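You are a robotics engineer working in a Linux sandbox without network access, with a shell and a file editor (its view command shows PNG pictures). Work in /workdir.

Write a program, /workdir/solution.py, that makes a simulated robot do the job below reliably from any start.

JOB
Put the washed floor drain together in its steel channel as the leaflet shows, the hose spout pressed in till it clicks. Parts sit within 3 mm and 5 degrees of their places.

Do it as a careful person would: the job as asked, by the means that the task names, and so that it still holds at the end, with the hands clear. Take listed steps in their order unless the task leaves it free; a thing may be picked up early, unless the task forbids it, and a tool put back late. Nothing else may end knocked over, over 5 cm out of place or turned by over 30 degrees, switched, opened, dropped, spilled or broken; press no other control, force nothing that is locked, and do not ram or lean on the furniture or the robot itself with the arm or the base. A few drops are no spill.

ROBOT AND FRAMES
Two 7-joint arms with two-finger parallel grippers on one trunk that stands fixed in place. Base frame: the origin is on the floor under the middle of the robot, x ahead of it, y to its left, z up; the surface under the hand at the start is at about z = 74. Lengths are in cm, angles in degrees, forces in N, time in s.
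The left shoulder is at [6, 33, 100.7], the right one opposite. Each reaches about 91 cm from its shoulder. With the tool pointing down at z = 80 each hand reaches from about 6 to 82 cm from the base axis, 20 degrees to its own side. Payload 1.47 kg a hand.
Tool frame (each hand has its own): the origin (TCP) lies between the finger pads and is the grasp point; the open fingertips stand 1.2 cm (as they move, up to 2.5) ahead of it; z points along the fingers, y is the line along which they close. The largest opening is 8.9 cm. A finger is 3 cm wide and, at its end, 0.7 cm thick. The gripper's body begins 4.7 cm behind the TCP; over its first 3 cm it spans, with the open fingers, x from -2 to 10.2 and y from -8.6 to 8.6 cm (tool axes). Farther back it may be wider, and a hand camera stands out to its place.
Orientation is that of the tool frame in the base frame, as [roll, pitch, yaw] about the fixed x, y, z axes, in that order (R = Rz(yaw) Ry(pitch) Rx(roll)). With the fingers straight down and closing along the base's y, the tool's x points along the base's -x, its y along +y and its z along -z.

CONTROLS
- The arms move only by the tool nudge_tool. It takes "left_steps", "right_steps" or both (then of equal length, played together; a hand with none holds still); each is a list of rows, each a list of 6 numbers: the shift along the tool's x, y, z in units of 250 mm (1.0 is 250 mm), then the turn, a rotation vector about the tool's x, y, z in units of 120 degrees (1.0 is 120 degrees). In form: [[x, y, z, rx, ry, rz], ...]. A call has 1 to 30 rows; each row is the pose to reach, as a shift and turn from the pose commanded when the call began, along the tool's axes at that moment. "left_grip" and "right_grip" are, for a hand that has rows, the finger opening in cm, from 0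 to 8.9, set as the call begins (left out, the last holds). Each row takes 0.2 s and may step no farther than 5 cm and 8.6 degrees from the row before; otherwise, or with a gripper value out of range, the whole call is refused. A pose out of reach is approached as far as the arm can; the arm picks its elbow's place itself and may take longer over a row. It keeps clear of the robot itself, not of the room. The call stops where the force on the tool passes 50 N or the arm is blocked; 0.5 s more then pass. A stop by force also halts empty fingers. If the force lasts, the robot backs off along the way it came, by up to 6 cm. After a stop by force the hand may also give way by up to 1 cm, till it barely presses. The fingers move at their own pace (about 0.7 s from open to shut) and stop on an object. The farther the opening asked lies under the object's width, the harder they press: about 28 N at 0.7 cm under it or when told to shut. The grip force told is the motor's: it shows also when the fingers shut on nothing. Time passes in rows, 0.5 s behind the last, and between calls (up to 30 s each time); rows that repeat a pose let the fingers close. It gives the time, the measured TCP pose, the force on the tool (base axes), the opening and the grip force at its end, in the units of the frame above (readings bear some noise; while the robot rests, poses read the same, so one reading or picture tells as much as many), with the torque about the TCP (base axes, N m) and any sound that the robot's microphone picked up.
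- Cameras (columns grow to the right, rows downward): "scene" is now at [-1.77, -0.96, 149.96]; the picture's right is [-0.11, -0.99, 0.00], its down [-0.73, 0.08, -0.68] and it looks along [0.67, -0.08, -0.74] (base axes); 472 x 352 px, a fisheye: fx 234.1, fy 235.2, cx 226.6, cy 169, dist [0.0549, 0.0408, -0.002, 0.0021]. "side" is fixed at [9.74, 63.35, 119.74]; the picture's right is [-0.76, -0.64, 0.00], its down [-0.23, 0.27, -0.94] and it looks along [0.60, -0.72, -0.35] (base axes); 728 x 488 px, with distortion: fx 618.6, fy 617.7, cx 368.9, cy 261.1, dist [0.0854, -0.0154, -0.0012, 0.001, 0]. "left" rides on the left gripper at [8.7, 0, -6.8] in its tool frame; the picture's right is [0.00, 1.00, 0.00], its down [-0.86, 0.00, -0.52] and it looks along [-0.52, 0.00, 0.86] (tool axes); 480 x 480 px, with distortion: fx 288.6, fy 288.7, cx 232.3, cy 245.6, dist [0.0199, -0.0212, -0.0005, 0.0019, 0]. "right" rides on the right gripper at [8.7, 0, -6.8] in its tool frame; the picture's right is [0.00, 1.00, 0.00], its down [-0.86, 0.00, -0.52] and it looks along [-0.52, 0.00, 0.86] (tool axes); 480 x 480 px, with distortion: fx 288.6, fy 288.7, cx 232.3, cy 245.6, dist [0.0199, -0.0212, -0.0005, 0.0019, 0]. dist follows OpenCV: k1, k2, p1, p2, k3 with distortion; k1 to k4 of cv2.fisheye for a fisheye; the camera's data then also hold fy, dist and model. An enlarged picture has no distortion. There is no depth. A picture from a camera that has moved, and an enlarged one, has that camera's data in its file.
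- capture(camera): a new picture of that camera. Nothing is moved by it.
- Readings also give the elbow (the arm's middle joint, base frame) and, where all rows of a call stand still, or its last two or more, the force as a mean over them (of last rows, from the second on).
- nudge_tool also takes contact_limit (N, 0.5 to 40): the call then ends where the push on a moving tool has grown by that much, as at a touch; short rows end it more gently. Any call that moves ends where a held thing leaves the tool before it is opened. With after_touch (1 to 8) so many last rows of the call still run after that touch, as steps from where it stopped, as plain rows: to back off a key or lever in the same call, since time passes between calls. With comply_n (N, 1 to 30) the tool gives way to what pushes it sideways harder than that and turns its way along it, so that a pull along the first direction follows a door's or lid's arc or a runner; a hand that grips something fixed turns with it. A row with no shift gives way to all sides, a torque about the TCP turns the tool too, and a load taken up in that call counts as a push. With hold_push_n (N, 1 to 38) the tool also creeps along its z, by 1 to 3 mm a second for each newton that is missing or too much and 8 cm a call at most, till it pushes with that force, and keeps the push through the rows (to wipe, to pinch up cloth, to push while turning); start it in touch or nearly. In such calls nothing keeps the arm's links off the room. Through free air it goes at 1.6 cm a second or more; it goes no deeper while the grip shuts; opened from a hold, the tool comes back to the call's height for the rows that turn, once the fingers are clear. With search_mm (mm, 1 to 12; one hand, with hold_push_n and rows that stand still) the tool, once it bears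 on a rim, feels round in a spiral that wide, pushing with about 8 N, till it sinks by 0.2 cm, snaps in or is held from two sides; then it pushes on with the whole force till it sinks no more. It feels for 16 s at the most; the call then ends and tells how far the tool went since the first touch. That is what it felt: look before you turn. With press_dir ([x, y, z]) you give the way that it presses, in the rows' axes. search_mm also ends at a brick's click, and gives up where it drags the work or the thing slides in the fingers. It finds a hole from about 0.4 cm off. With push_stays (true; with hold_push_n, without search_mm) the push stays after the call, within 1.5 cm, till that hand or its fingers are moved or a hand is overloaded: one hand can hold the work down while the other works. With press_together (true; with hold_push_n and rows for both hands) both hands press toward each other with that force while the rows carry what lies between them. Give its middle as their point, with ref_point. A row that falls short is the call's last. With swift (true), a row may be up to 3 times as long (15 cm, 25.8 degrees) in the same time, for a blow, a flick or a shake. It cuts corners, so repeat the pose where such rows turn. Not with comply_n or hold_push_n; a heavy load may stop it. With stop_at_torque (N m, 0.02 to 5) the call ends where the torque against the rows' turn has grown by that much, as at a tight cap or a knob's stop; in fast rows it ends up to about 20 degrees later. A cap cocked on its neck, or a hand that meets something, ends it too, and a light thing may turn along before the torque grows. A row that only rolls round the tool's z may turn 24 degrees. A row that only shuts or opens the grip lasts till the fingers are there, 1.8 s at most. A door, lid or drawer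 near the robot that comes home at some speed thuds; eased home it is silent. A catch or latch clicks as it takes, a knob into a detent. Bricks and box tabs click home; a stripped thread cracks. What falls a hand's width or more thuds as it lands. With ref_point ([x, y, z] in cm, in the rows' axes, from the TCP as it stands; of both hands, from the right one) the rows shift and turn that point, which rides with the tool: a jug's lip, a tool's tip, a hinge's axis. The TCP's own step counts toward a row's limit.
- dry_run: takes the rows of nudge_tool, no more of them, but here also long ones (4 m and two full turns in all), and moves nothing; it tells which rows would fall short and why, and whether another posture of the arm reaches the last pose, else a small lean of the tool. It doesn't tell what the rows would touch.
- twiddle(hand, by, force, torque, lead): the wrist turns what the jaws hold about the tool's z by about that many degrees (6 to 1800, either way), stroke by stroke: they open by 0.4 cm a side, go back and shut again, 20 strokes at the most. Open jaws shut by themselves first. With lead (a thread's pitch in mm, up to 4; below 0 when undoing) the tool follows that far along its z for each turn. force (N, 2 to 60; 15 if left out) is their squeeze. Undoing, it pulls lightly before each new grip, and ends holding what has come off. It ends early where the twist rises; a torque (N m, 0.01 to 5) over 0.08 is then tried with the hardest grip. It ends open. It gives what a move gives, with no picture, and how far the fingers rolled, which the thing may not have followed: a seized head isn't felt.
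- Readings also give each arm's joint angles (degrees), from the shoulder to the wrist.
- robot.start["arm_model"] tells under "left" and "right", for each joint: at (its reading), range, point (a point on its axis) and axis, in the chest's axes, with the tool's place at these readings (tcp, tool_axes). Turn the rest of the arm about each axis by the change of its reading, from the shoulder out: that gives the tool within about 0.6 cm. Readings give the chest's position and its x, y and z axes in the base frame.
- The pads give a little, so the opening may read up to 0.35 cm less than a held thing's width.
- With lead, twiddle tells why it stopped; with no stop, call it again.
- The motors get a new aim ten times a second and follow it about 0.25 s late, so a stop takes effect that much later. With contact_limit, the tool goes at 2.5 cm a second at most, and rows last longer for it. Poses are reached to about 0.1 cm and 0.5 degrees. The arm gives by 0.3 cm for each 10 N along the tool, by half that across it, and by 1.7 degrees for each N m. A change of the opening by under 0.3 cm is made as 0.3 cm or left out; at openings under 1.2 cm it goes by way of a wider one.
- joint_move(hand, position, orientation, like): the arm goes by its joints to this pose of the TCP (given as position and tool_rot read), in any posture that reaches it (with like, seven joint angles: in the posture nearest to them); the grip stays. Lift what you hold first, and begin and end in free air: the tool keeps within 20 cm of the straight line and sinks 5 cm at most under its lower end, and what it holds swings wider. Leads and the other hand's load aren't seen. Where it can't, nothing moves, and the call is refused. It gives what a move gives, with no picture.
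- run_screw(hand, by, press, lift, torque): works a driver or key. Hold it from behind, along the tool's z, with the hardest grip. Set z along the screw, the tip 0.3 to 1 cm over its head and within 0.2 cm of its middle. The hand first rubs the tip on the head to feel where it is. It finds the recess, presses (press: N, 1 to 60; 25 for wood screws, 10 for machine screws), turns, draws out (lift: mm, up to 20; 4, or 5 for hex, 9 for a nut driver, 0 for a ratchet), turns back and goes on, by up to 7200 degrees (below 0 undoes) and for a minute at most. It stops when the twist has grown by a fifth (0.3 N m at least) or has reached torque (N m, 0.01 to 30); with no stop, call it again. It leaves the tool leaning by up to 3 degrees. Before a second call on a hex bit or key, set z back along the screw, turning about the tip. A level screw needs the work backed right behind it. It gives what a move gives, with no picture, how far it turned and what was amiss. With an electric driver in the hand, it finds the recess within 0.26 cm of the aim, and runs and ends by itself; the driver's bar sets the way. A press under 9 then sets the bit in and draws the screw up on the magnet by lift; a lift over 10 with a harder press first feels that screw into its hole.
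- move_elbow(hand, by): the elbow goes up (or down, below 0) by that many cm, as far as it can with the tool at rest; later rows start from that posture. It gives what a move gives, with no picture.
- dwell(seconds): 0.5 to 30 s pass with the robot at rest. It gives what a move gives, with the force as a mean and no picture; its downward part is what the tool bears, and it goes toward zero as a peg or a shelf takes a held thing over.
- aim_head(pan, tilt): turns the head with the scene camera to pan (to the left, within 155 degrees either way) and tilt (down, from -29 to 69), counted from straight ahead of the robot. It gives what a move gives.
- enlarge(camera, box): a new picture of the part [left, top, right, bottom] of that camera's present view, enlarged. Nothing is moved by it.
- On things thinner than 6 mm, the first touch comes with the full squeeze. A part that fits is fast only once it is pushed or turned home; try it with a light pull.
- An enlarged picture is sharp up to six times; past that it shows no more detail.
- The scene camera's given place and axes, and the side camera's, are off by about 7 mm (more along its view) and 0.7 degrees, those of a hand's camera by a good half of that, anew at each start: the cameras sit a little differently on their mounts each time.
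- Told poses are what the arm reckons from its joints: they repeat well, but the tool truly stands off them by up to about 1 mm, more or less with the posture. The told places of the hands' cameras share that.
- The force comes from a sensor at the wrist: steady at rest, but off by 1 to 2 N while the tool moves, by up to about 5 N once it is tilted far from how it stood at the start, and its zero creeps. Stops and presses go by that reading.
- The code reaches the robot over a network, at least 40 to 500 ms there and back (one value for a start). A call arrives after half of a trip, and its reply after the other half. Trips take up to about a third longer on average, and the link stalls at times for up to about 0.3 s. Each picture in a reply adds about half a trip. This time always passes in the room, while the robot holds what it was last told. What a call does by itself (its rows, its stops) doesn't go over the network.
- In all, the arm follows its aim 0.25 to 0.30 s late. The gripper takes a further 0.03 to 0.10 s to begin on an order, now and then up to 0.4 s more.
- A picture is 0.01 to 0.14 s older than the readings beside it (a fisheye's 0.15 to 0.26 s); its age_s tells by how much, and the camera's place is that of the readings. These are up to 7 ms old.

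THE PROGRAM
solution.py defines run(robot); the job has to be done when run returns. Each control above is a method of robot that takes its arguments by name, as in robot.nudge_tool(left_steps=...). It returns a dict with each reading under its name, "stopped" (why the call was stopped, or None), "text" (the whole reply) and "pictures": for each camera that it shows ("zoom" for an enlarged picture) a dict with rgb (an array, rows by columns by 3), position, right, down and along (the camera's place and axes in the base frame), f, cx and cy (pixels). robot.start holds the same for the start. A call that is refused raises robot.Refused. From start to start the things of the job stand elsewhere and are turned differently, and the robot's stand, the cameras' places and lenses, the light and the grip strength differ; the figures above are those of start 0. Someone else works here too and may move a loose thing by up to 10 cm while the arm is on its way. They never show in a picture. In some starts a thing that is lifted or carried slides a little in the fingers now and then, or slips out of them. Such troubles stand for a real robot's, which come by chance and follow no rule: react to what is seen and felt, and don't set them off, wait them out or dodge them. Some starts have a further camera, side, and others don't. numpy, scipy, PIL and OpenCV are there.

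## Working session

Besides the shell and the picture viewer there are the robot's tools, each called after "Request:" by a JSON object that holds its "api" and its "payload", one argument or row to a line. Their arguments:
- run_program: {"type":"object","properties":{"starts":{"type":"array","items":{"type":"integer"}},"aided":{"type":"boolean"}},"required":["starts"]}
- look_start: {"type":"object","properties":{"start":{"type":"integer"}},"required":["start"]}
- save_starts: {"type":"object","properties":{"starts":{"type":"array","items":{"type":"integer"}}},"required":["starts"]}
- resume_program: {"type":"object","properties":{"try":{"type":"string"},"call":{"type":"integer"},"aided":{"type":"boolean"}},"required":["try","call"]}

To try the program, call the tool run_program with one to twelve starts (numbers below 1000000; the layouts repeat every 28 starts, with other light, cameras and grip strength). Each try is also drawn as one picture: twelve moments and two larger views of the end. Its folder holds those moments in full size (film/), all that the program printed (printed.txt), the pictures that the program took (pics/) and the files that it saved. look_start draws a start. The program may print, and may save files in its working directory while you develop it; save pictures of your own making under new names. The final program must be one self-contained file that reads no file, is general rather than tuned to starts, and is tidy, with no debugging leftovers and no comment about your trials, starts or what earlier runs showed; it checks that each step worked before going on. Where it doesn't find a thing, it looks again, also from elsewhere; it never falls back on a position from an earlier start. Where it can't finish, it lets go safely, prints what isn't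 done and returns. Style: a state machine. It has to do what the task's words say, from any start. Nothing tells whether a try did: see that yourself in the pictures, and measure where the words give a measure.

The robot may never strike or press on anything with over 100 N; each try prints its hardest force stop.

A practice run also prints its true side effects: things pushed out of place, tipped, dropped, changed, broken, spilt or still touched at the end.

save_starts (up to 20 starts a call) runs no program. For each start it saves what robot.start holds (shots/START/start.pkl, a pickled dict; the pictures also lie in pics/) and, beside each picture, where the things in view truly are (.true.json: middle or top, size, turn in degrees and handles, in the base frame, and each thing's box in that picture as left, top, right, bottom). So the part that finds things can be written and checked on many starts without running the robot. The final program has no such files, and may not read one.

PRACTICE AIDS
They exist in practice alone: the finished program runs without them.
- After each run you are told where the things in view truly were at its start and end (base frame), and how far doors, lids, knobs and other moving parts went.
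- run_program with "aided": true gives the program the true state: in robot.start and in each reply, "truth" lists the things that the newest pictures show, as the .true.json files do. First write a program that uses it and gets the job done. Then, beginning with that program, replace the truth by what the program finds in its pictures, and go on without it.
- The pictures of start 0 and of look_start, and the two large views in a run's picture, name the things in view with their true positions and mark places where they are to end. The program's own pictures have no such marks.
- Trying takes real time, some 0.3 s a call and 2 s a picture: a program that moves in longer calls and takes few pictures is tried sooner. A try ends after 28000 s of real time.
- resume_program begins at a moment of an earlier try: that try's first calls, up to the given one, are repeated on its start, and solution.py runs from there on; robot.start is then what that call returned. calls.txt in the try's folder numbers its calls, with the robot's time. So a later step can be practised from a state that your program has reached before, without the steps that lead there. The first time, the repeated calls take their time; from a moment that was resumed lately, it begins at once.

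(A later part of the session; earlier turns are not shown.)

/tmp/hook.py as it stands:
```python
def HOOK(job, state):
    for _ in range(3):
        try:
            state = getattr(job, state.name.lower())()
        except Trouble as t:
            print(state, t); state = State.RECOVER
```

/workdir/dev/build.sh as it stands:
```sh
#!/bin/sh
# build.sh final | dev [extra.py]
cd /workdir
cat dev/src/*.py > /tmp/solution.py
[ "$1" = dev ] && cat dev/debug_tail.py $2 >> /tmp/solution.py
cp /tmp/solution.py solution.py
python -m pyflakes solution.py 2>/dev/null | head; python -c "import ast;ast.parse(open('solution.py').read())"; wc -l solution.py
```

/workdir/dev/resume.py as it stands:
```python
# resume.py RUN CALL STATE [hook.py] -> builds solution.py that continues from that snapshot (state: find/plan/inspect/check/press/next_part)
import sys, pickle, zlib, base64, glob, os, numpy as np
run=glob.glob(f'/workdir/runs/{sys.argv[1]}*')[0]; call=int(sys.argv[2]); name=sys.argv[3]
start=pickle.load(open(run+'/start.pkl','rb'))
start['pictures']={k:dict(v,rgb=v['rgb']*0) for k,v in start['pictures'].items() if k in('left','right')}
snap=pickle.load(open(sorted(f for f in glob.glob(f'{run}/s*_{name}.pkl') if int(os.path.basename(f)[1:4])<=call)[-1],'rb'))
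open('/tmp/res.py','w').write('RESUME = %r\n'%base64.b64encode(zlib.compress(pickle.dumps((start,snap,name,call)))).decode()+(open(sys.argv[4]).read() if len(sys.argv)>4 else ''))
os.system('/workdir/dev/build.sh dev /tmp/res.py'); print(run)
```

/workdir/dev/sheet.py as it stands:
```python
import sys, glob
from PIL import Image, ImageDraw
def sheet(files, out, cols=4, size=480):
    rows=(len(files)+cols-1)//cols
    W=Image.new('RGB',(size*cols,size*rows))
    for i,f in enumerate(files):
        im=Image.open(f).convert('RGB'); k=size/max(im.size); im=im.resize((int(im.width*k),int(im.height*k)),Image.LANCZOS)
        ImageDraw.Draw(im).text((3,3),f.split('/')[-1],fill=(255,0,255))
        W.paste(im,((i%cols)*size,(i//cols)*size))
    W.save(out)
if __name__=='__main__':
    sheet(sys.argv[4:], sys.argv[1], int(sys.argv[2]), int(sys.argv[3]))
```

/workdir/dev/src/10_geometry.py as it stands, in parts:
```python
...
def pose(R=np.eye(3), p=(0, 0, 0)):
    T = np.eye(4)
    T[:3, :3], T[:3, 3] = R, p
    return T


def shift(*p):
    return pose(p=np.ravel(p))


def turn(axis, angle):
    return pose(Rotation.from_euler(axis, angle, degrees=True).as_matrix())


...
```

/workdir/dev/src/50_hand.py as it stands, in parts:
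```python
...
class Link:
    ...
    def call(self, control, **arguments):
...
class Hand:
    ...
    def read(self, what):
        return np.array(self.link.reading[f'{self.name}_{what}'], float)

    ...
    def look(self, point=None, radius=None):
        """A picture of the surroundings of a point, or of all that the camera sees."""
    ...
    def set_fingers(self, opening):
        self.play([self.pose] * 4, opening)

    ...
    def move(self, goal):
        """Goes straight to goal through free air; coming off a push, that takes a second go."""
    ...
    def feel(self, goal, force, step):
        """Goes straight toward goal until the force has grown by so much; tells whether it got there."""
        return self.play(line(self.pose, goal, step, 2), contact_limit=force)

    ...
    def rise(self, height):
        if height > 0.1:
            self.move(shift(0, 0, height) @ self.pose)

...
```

```bash
cd /workdir; cat dev/bench.py; cat dev/edit.py
```

```text
import glob
for f in sorted(glob.glob('/workdir/dev/src/*.py')): exec(open(f).read())
import pickle, time, sys, json
from types import SimpleNamespace as NS
np.set_printoptions(precision=2,suppress=True,linewidth=170)
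NAMES={'floor drain leaflet':'leaflet','drain channel':'channel','drain seal':'seal','drain grate':'grate'}
def folder(run): return glob.glob(f'/workdir/runs/{run}*')[0]
def restore(job, snap):
    for t, (_, t.pose, t.seat, t.done) in zip((job.leaflet, job.channel, *job.parts), snap['things']): pass
    job.table, job.calibrated, job.rounds = snap['table'], snap['calibrated'], 1
    job.part = None if snap['part'] is None else job.parts[snap['part']]
    for h in job.hands:
        d = snap['hands'][h.name]
        h.camera.mount, h.camera.table_tint, h.bias, h.asked = d['mount'], d['tint'], d['bias'], d['asked']
        h.load, h.grip = job.part if d['load'] else None, d['grip'] and Grip(*d['grip'])
        T = d['pose']
        job.link.reading.update({h.name+'_position': T[:3,3]-h.bias, h.name+'_tool_rot': Rotation.from_matrix(T[:3,:3]).as_euler('xyz',degrees=True), h.name+'_joint angles': d['q'], h.name+'_width': d['grip'][1] if d['load'] else d['asked']})
        if h.name == snap['hand']: job.hand = h
    return job
def new_job(run): return Job(NS(start=pickle.load(open(folder(run)+'/start.pkl','rb'))))
def snap(run, name): return restore(new_job(run), pickle.load(open(glob.glob(f'{folder(run)}/s{name}*.pkl')[0],'rb')))
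def load(run, n, when='before', job=None):
    d=pickle.load(open(f'{folder(run)}/v{n:03d}.pkl','rb'))
    job=job or restore(new_job(run), d[when])
    hand=next(h for h in job.hands if h.name==d['hand'])
    if hand.camera.table_tint is None: hand.camera.table_tint=d['after']['hands'][hand.name]['tint']
    return job, View(d['rgb'],d['told'],d['focus'],d['centre'],hand.camera,d['balls']), d
def truth(d, name): return [x for x in d['truth'] or [] if NAMES.get(x['name'],x['name'])==name]
def draw(view, items, name=None, k=1):
    img=cv2.resize(view.rgb,None,fx=k,fy=k,interpolation=cv2.INTER_CUBIC)
    for (shape,T),c in zip(items,[(255,0,0),(0,255,255),(255,0,255),(0,255,0),(255,255,0)]*9):
        for u,v in view.outline(shape,T,())[1]: img[int((v+.5)*k),int((u+.5)*k)]=c
    if name: cv2.imwrite(name,img[...,::-1])
    return img
import glob
def sub(old, new, count=1):
    hits=[f for f in sorted(glob.glob('/workdir/dev/src/*.py')) if old in open(f).read()]
    assert len(hits)==1, (len(hits), old[:80])
    s=open(hits[0]).read(); assert s.count(old)==count, (s.count(old), old[:80])
    open(hits[0],'w').write(s.replace(old,new))
def redef(name, new, indent='    '):
    import re
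    for f in sorted(glob.glob('/workdir/dev/src/*.py')):
        s=open(f).read()
        m=list(re.finditer(r'^%sdef %s\(.*?(?=^\n*(?:%s)?\S(?<![ ]))'%(indent,name,indent) ,s,re.S|re.M))
        lines=s.split('\n'); at=[i for i,l in enumerate(lines) if l.startswith(f'{indent}def {name}(')]
        if len(at)==1:
            i=at[0]; j=i+1
            while j<len(lines) and (not lines[j].strip() or lines[j].startswith(indent+' ')): j+=1
            while not lines[j-1].strip(): j-=1
            open(f,'w').write('\n'.join(lines[:i]+(new.strip('\n').split('\n') if new.strip() else [])+lines[j:])); return
        assert not at, name
    raise KeyError(name)
```

```bash
cd /workdir; python dev/sheet.py /tmp/s.png 4 360 runs/054_start13/v00[0-7].jpg
```

```text
(no output)
```

View /tmp/s.png

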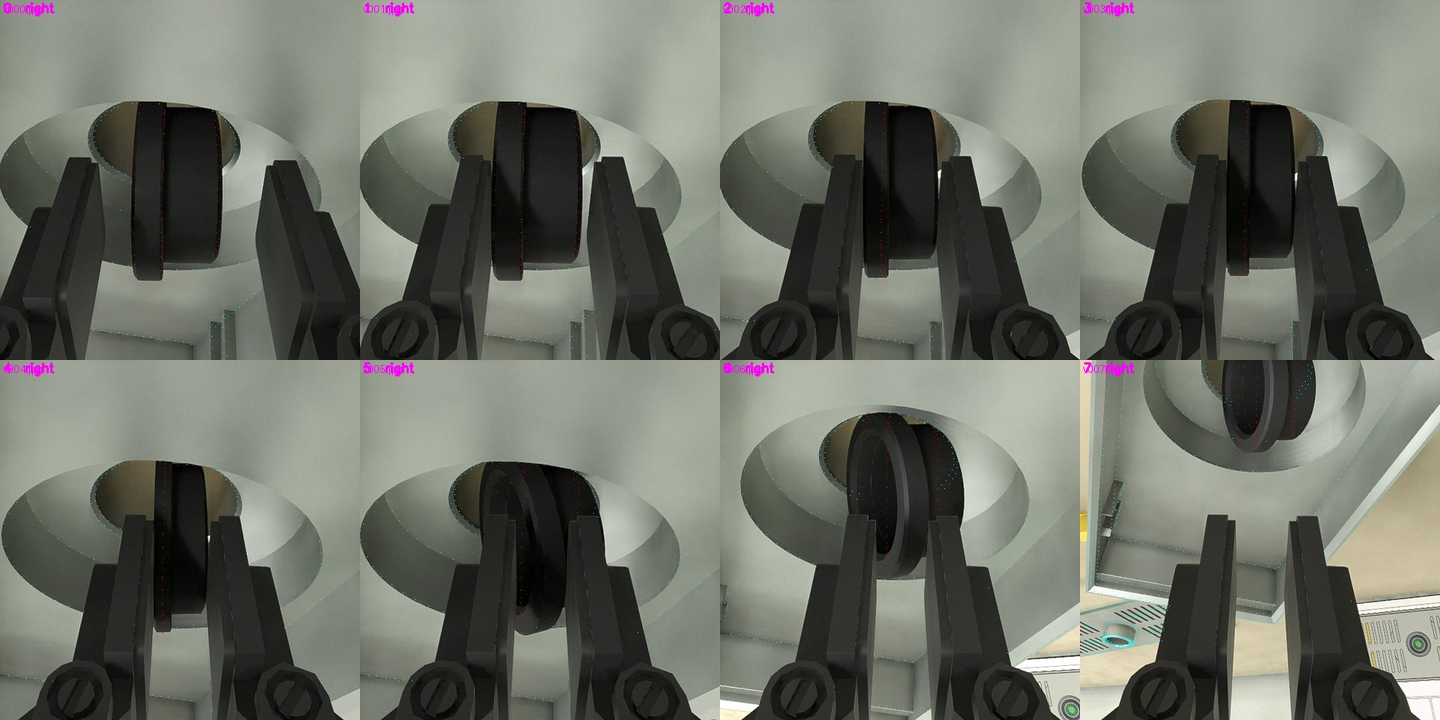

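```bash
cd /workdir; sed -n 1,400p runs/053_start13/log.txt | grep -n -i -E "^[A-Z]|TROUBLE|->|DROP" | sed -n 1,90p | cut -c1-170
cat > /tmp/h1.py <<'E'
def HOOK(job, state):
    hand = job.hands[1]; part = job.part
    def shot(label):
        v = hand.look(hand.pose[:3, 3] + hand.pose[:3, 2] * 3, 5)
        t = [x for x in hand.link.reading.get('truth') or [] if 'seal' in x['name']]
        print(label, 'w', hand.width, 'F', hand.read('grip_force'), 'tcp', hand.pose[:3, 3], [(x['centre'], x['tilt']) for x in t])
    shot('open')
    hand.set_fingers(2.0); shot('asked 2.0')
    job.link.call('dwell', seconds=3); shot('waited')
    hand.feel(shift(0, 0, 2) @ hand.pose, 12, 0.4); shot('lifted 2')
    hand.rise(8); shot('lifted 10')
    job.link.call('dwell', seconds=10); shot('waited')
    hand.move(hand.pose @ turn('y', 30)); shot('turned')
    job.link.call('dwell', seconds=20); shot('waited')
E
python dev/resume.py 053_start13 130 pick /tmp/h1.py
```

```text
1:PREPARE  real 0 call 0
6:SURVEY  real 5 call 4
21:CALIBRATE  real 23 call 19
56:TAKE_STOCK  real 80 call 52
57:NEXT_PART  real 117 call 52
58:FIND seal real 117 call 52
65:PLAN seal real 138 call 58
66:  -> PICK left cost 2.44 grip [-0.77  2.18  3.8 ] lean 22 w 1.4
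67:PICK seal real 140 call 58
79:INSPECT seal real 156 call 69
80:  -> SEAT left cost 0.60 grip [0.41 2.18 3.7 ] lean 22 w 1.4
82:SEAT seal real 157 call 70
85:  DROP seal [-0.45 -0.21 14.05]
88:  TROUBLE the seal has slipped out of the fingers
89:RECOVER seal real 165 call 74
95:FIND seal real 173 call 79
96:SEARCH seal real 173 call 79
99:SEARCH seal real 179 call 81
108:FIND seal real 200 call 89
115:PLAN seal real 214 call 95
116:  -> PICK left cost 2.56 grip [0.31 2.18 4.12] lean 8 w 1.4
117:PICK seal real 219 call 95
130:  TROUBLE the seal is caught
131:RECOVER seal real 237 call 107
138:FIND seal real 248 call 113
144:PLAN seal real 257 call 118
145:  -> PICK right cost 5.69 grip [4.55 0.1  1.2 ] lean 90 w 2.4
146:PICK seal real 261 call 118
160:  TROUBLE the fingers closed to 1.8 cm on the seal
161:RECOVER seal real 282 call 131
171:TAKE_STOCK seal real 295 call 140
178:FIND seal real 321 call 146
185:PLAN seal real 339 call 152
186:  -> PICK right cost 5.91 grip [3.79 1.73 1.2 ] lean 90 w 2.4
187:PICK seal real 344 call 152
200:  TROUBLE the fingers closed to 1.6 cm on the seal
201:RECOVER seal real 363 call 164
210:FIND seal real 376 call 172
216:PLAN seal real 385 call 177
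217:  -> PICK right cost 7.23 grip [ 3.64 -0.39  1.2 ] lean 90 w 2.4
218:PICK seal real 391 call 177
230:  TROUBLE the seal has slipped out of the fingers
231:RECOVER seal real 407 call 188
239:FIND seal real 418 call 195
240:SEARCH seal real 418 call 195
245:SEARCH seal real 427 call 199
252:FIND seal real 448 call 205
259:PLAN seal real 461 call 211
260:  -> PICK right cost 5.47 grip [ 4.49 -0.51  1.2 ] lean 90 w 2.4
261:PICK seal real 475 call 211
265:  TROUBLE the seal is not where it was
267:RECOVER seal real 484 call 215
275:TAKE_STOCK seal real 493 call 222
289:FIND seal real 554 call 235
295:SEARCH seal real 568 call 240
300:SEARCH seal real 579 call 244
309:FIND seal real 601 call 252
315:PLAN seal real 611 call 257
316:  -> PICK right cost 6.01 grip [ 4.55 -0.1   1.2 ] lean 90 w 2.4
317:PICK seal real 624 call 257
330:  TROUBLE the fingers closed to 1.6 cm on the seal
331:RECOVER seal real 643 call 269
339:FIND seal real 660 call 276
345:SEARCH seal real 677 call 281
348:SEARCH seal real 684 call 283
355:SEARCH seal real 707 call 289
356:TAKE_STOCK seal real 707 call 289
376:FIND seal real 784 call 308
377:SEARCH seal real 784 call 308
383:FIND seal real 792 call 313
393:SEARCH seal real 806 call 322
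398:SEARCH seal real 813 call 326
2316 solution.py
/workdir/runs/053_start13
```

Request:
{"api": "resume_program", "payload": {
  "try": "053_start13",
  "call": 130,
  "aided": true
}}

```text
start 13: the program ran to its end; ended at 341 s after 15 calls; force stops 0; side effects: none; picture: runs/055_start13/film.png
truly, at the start (base frame, cm): drain channel middle [52.7, -2.9, 79.3], turned 142.0 degrees; drain seal middle [79.7, 1.7, 75.2], turned 137.0 degrees; odour trap middle [73.7, 14.3, 76.7], turned -47.0 degrees; dip tube middle [80.8, 29.4, 76.4], turned -48.0 degrees; hair basket middle [62.6, 16.8, 75.4], turned -22.0 degrees; hair comb middle [66.0, -24.0, 75.1], turned 171.0 degrees; hair comb middle [74.8, -39.8, 75.1], turned 176.0 degrees; drain grate middle [88.3, -36.5, 75.0], turned -81.0 degrees; hose spout middle [69.2, -37.1, 75.8], turned -58.0 degrees
truly, at the end (base frame, cm): drain channel middle [52.7, -2.9, 79.3], turned 142.0 degrees; drain seal middle [52.0, -4.7, 80.5], turned 144.0 degrees; odour trap middle [73.7, 14.3, 76.7], turned -47.0 degrees; dip tube middle [80.8, 29.4, 76.4], turned -48.0 degrees; hair basket middle [62.6, 16.8, 75.4], turned -22.0 degrees; hair comb middle [66.0, -24.0, 75.1], turned 171.0 degrees; hair comb middle [74.8, -39.8, 75.1], turned 176.0 degrees; drain grate middle [88.3, -36.5, 75.0], turned -81.0 degrees; hose spout middle [69.2, -37.1, 75.8], turned -58.0 degrees
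open w 4.24 F 0.0 tcp [50.98 -1.42 84.33] [([52.9, -2.4, 80.6], 88)]
asked 2.0 w 2.08 F 2.0 tcp [50.97 -1.47 84.35] [([52.9, -2.4, 80.5], 88)]
waited w 2.19 F 3.1 tcp [50.95 -1.5  84.37] [([52.9, -2.4, 80.5], 87)]
lifted 2 w 2.05 F 1.3 tcp [50.94 -1.45 86.35] [([52.9, -2.4, 82.2], 87)]
lifted 10 w 2.05 F 1.1 tcp [50.91 -1.47 94.37] [([52.9, -2.4, 90.2], 87)]
waited w 2.0 F 0.1 tcp [50.91 -1.47 94.36] [([52.0, -4.7, 80.5], 180)]
turned w 2.0 F 0.0 tcp [50.96 -1.49 94.4 ] [([52.0, -4.7, 80.5], 180)]
waited w 2.0 F 0.0 tcp [50.97 -1.48 94.37] [([52.0, -4.7, 80.5], 180)]
real 36 s, calls 145, pictures 8
```

```bash
cd /workdir; sed -n 108,146p runs/053_start13/log.txt | cut -c1-220; cat /tmp/t37.py; python dev/sheet.py /tmp/s.png 4 360 $(for n in $(sed -n 108,146p runs/053_start13/log.txt | grep -o "^    v[0-9]*" | tr -d ' v'); do printf "runs/053_start13/v%03d.jpg " $n; done)
```

```text
FIND seal real 200 call 89
  c90 nudge l n10 t208 [55.9  -1.14 99.51] F [ 0.  -0.4  0.5] w 0.35 0.0 q [32 27  1 76  6 77 30] 
  c91 nudge l n9 t211 [54.76 -3.04 94.2 ] F [ 0.  -0.3  0.5] w 0.35 0.1 q [31 28  7 84 -3 69 -6] 
    v23 0.46 0.50 0.25 0.24 0.29 0.63 J2.14 J2.17 J1.66 J1.64 J1.69 J2.16  | hannel e[ 0.18 -0.15  0.05] tilt 0/0 | seal e[ 0.11 -0.09 -0.02] tilt 42/42
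  c93 nudge l n8 t214 [52.99 -3.01 94.2 ] F [ 0.1 -0.5  0.4] w 0.35 0.1 q [ 25  26  15  88  -7  67 -53] 
  c94 nudge l n8 t217 [51.53 -3.11 94.18] F [ 0.1 -0.4  0.1] w 0.35 0.0 q [ 20  24  22  92 -10  66 -90] 
    v24 0.64 0.63 0.63 0.30 J2.32 J2.32 J2.31 J1.84  | hannel e[ 0.18 -0.15  0.05] tilt 0/0 | seal e[ 0.1  -0.09 -0.01] tilt 42/42
PLAN seal real 214 call 95
  -> PICK left cost 2.56 grip [0.31 2.18 4.12] lean 8 w 1.4
PICK seal real 219 call 95
  c96 nudge l n11 t225 [51.49 -2.95 92.36] F [ 0.2 -0.7  0.2] w 3.16 0.0 q [ 34  30  10  83 -13  76 -20] 
  c97 nudge l n11 t228 [51.19 -2.89 91.31] F [ 0.4 -0.6  0.6] w 3.16 0.0 q [ 50  36  -6  76 -14  84  49] 
  c98 nudge l n11 t231 [50.62 -3.25 91.95] F [ 0.3 -0.5  0.3] w 3.16 0.1 q [ 61  42 -18  69 -16  91 109] 
    v25 0.66  | hannel e[ 0.18 -0.15  0.05] tilt 0/0 | seal e[ 0.13 -0.12 -0.01] tilt 42/42
  c100 nudge l n13 L6 t234 [50.68 -3.24 85.87] F [ 0.  -0.5  0.4] w 3.16 0.0 q [ 61  46 -17  73 -15  84 112] 
    v26 0.62  | hannel e[ 0.18 -0.15  0.05] tilt 0/0 | seal e[ 0.12 -0.09 -0.01] tilt 42/42
  c102 nudge l n10 L6 t237 [50.65 -3.25 82.87] F [ 0.  -0.6  0.3] w 3.16 0.1 q [ 61  47 -17  75 -15  80 113] 
    v27 0.50  | hannel e[ 0.18 -0.15  0.05] tilt 0/0 | seal e[ 0.1  -0.13 -0.1 ] tilt 42/41
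  c104 nudge l n2 t238 [50.67 -3.05 83.04] F [ 0.1 -0.5  0.1] w 3.16 0.0 q [ 61  47 -17  76 -15  79 113] 
  c105 nudge l n4 t240 [50.6  -3.02 83.02] F [-2.1  0.6  0.9] w 1.4 26.3 q [ 61  47 -17  76 -15  80 113] 
  c106 nudge l n6 L12 t241 [50.73 -3.06 83.18] F [ 0.2 -0.9  0. ] w 1.4 26.5 q [ 61  47 -17  76 -15  80 112] row 4 (left hand): TOUCH; the commanded pose now lies on the row's line, as far along as t
  c107 nudge l n4 t243 [50.66 -3.12 83.07] F [-0.1 -0.5  0.4] w 3.21 0.1 q [ 61  47 -17  76 -15  80 113] 
  TROUBLE the seal is caught
RECOVER seal real 237 call 107
  c108 nudge l n5 t244 [50.69 -3.06 89.12] F [ 0.2 -0.4  0.2] w 3.21 0.0 q [ 61  43 -18  73 -16  86 110] 
  c109 nudge l n8 t247 [ 58.57   2.13 104.9 ] F [-0.3 -0.6  0.6] w 3.21 0.0 q [ 37  29 -11  64   5  87  73] 
    v28 0.21 0.19 0.51 J0.95 J0.86 J1.90 0.51  | hannel e[ 0.17 -0.1   0.02] tilt 0/0 | seal e[ 0.12 -0.07 -0.26] tilt 42/88
  c111 nudge l n13 t252 [ 54.96  -4.92 104.89] F [ 0.1 -0.7  0.2] w 3.21 0.1 q [36 32  4 60 -2 88  3] 
  c112 nudge l n13 t255 [ 51.17 -10.62 104.79] F [-0.2 -0.5  0.2] w 3.21 0.0 q [ 35  35  16  55  -9  90 -57] 
    v29 0.24 0.31 0.53 J0.87 J1.49 J1.98 0.53 0.52  | hannel e[ 0.12 -0.09  0.01] tilt 0/0 | seal e[ 0.12 -0.07 -0.26] tilt 42/88
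FIND seal real 248 call 113
  c114 nudge l n6 t258 [53.18 -3.61 94.47] F [-0.2 -0.3  0.3] w 3.21 0.2 q [ 28  27  13  86  -6  69 -48] 
    v30 0.19 J0.77 0.19 0.60 0.19 0.61 0.22 0.15 J1.70 J2.30 J1.55 J2.31 J1.49 J1.18  | hannel e[ 0.12 -0.09  0.01] tilt 0/0 | seal e[ 0.05 -0.12 -0.14] tilt 88/88
  c116 nudge l n9 t262 [54.24 -2.52 94.46] F [-0.3 -0.4  0.3] w 3.21 0.1 q [33 26  4 86 -2 68  5] 
  c117 nudge l n9 t265 [55.1  -1.88 94.63] F [-0.4 -0.4  0.4] w 3.21 0.1 q [38 27 -3 84  1 69 50] 
    v31 0.17 J0.73 0.56 0.56 0.16 0.19 J2.11 J2.11 J1.32 J1.38  | hannel e[ 0.12 -0.09  0.01] tilt 0/0 | seal e[ 0.06 -0.14 -0.1 ] tilt 88/88
PLAN seal real 257 call 118
  -> PICK right cost 5.69 grip [4.55 0.1  1.2 ] lean 90 w 2.4
PICK seal real 261 call 118
exec(open('/workdir/dev/bench.py').read())
job=snap('053_start12','126_plan'); p=job.part; ch=job.channel.pose
L=inv(ch)@p.pose; print('middle',put(L,p.shape.middle),'axis',L[:3,2],'heading',heading_of(ch))
scene=job.scene(p)
print('grips',len(p.kind.grips))
for g in p.kind.grips:
    poses=p.swivelled(0)@p.kind.spins@g.pose
    poses=poses[(poses[:,2,2]<-0.45)&(np.abs(poses[:,2,1])<0.35)]
    best=None
    for T in poses:
        b=placed(sweep(g.opening,g.width),T[None]); r=scene.room(b); f=b[...,3]<0.5
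        b2=placed(sweep(g.opening),T[None]); r2=Scene(-np.inf,[p]).room(b2)
        b3=placed(sweep(g.opening),route(6)@T); r3=Scene(-np.inf,[p]).room(b3)
        row=(min(r[f].min()-0.08,r[~f].min()-0.4,r3[b3[...,3]<0.5].min()-0.08),r[f].min(),r[~f].min(),r2.min(),r3.min(),angle_between(T[:3,2],-UP),min(h.arm.solve(T[None])[1][0] for h in job.hands))
        if best is None or row[0]>best[0]: best=row
    if best and best[0]>-0.25: print(g.width,'lean %.0f'%angle_between(g.pose[:3,2],-UP),g.pose[:3,3],'cost %.1f'%g.cost,np.array(best))
```

View /tmp/s.png

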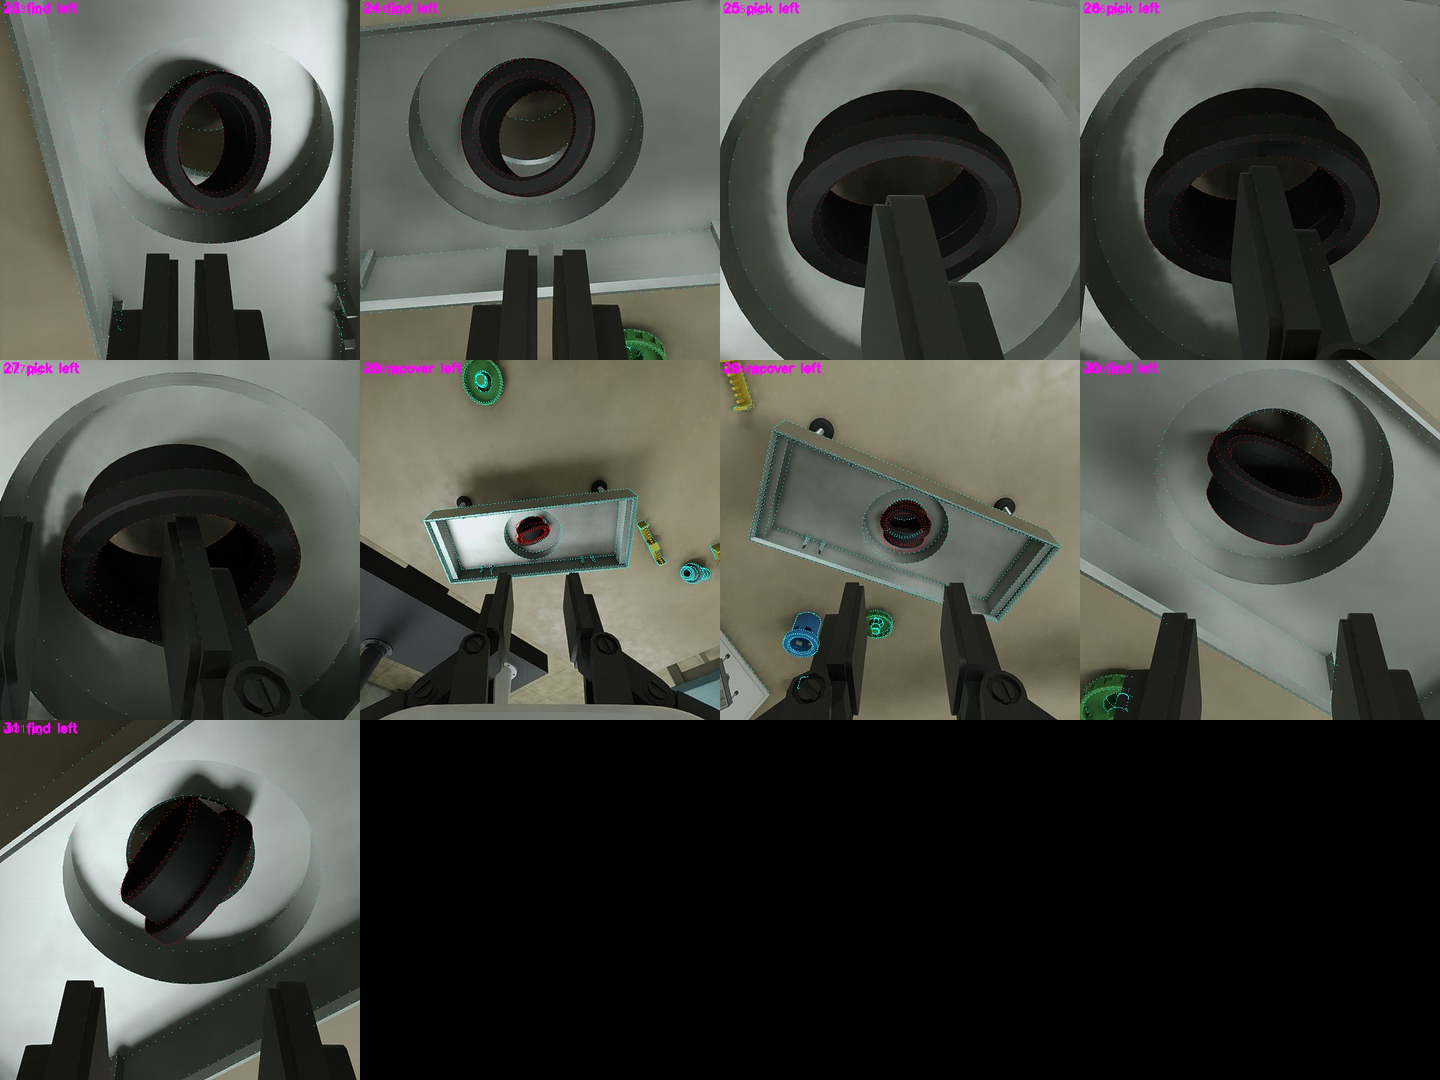

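```bash
cd /workdir; cat > /tmp/h1.py <<'E'
def HOOK(job, state):
    hand = job.hands[0]; part = job.part; hand.asked = 0.4
    def shot(label):
        f = hand.read('contact_force'); s = hand.link.reading['stopped']
        v = hand.look(hand.pose[:3, 3] + hand.pose[:3, 2] * 3, 6)
        t = [x for x in hand.link.reading.get('truth') or [] if 'seal' in x['name'] or 'channel' in x['name']]
        print(label, 'w', hand.width, 'F', hand.read('grip_force'), f, 'tcp', hand.pose[:3, 3], [(x['centre'], x['tilt']) for x in t], (s or '')[:30])
    shot('held')
    goal = shift(0, 0, 2.5) @ hand.pose
    for force in (12, 12, 18, 24):
        ok = hand.feel(goal, force, 0.2); shot('lift %g' % force)
        if ok: break
    hand.feel(shift(0, 0, 4) @ hand.pose, 12, 0.4); shot('lifted')
E
python dev/resume.py 053_start13 105 pick /tmp/h1.py
```

```text
2315 solution.py
/workdir/runs/053_start13
```

Request:
{"api": "resume_program", "payload": {
  "try": "053_start13",
  "call": 105,
  "aided": true
}}

```text
start 13: the program ran to its end; ended at 248 s after 7 calls; force stops 0; side effects: fd seal is still touched; picture: runs/056_start13/film.png
truly, at the start (base frame, cm): drain channel middle [52.7, -2.9, 79.3], turned 142.0 degrees; drain seal middle [79.7, 1.7, 75.2], turned 137.0 degrees; odour trap middle [73.7, 14.3, 76.7], turned -47.0 degrees; dip tube middle [80.8, 29.4, 76.4], turned -48.0 degrees; hair basket middle [62.6, 16.8, 75.4], turned -22.0 degrees; hair comb middle [66.0, -24.0, 75.1], turned 171.0 degrees; hair comb middle [74.8, -39.8, 75.1], turned 176.0 degrees; drain grate middle [88.3, -36.5, 75.0], turned -81.0 degrees; hose spout middle [69.2, -37.1, 75.8], turned -58.0 degrees
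truly, at the end (base frame, cm): drain channel middle [52.7, -2.9, 79.3], turned 142.0 degrees; drain seal middle [52.8, -2.5, 86.8], turned -178.0 degrees; odour trap middle [73.7, 14.3, 76.7], turned -47.0 degrees; dip tube middle [80.8, 29.4, 76.4], turned -48.0 degrees; hair basket middle [62.6, 16.8, 75.4], turned -22.0 degrees; hair comb middle [66.0, -24.0, 75.1], turned 171.0 degrees; hair comb middle [74.8, -39.8, 75.1], turned 176.0 degrees; drain grate middle [88.3, -36.5, 75.0], turned -81.0 degrees; hose spout middle [69.2, -37.1, 75.8], turned -58.0 degrees
held w 1.4 F 26.6 [-2.1  0.6  0.9] tcp [50.58 -3.12 83.04] [([52.7, -2.9, 79.3], 0), ([52.9, -2.4, 80.3], 41)] 
lift 12 w 1.4 F 26.9 [ 0.4 -0.3  0. ] tcp [50.69 -3.11 83.27] [([52.7, -2.9, 79.3], 0), ([53.0, -2.3, 80.5], 41)] stopped in row 5 (left hand): 
lift 12 w 1.4 F 26.6 [-0.2 -0.6  0.3] tcp [50.55 -3.21 85.44] [([52.7, -2.9, 79.3], 0), ([52.9, -2.5, 82.8], 41)] 
lifted w 1.4 F 26.3 [ 0.  -0.4  0. ] tcp [50.5  -3.25 89.46] [([52.7, -2.9, 79.3], 0), ([52.8, -2.5, 86.8], 41)] 
real 142 s, calls 112, pictures 4
```

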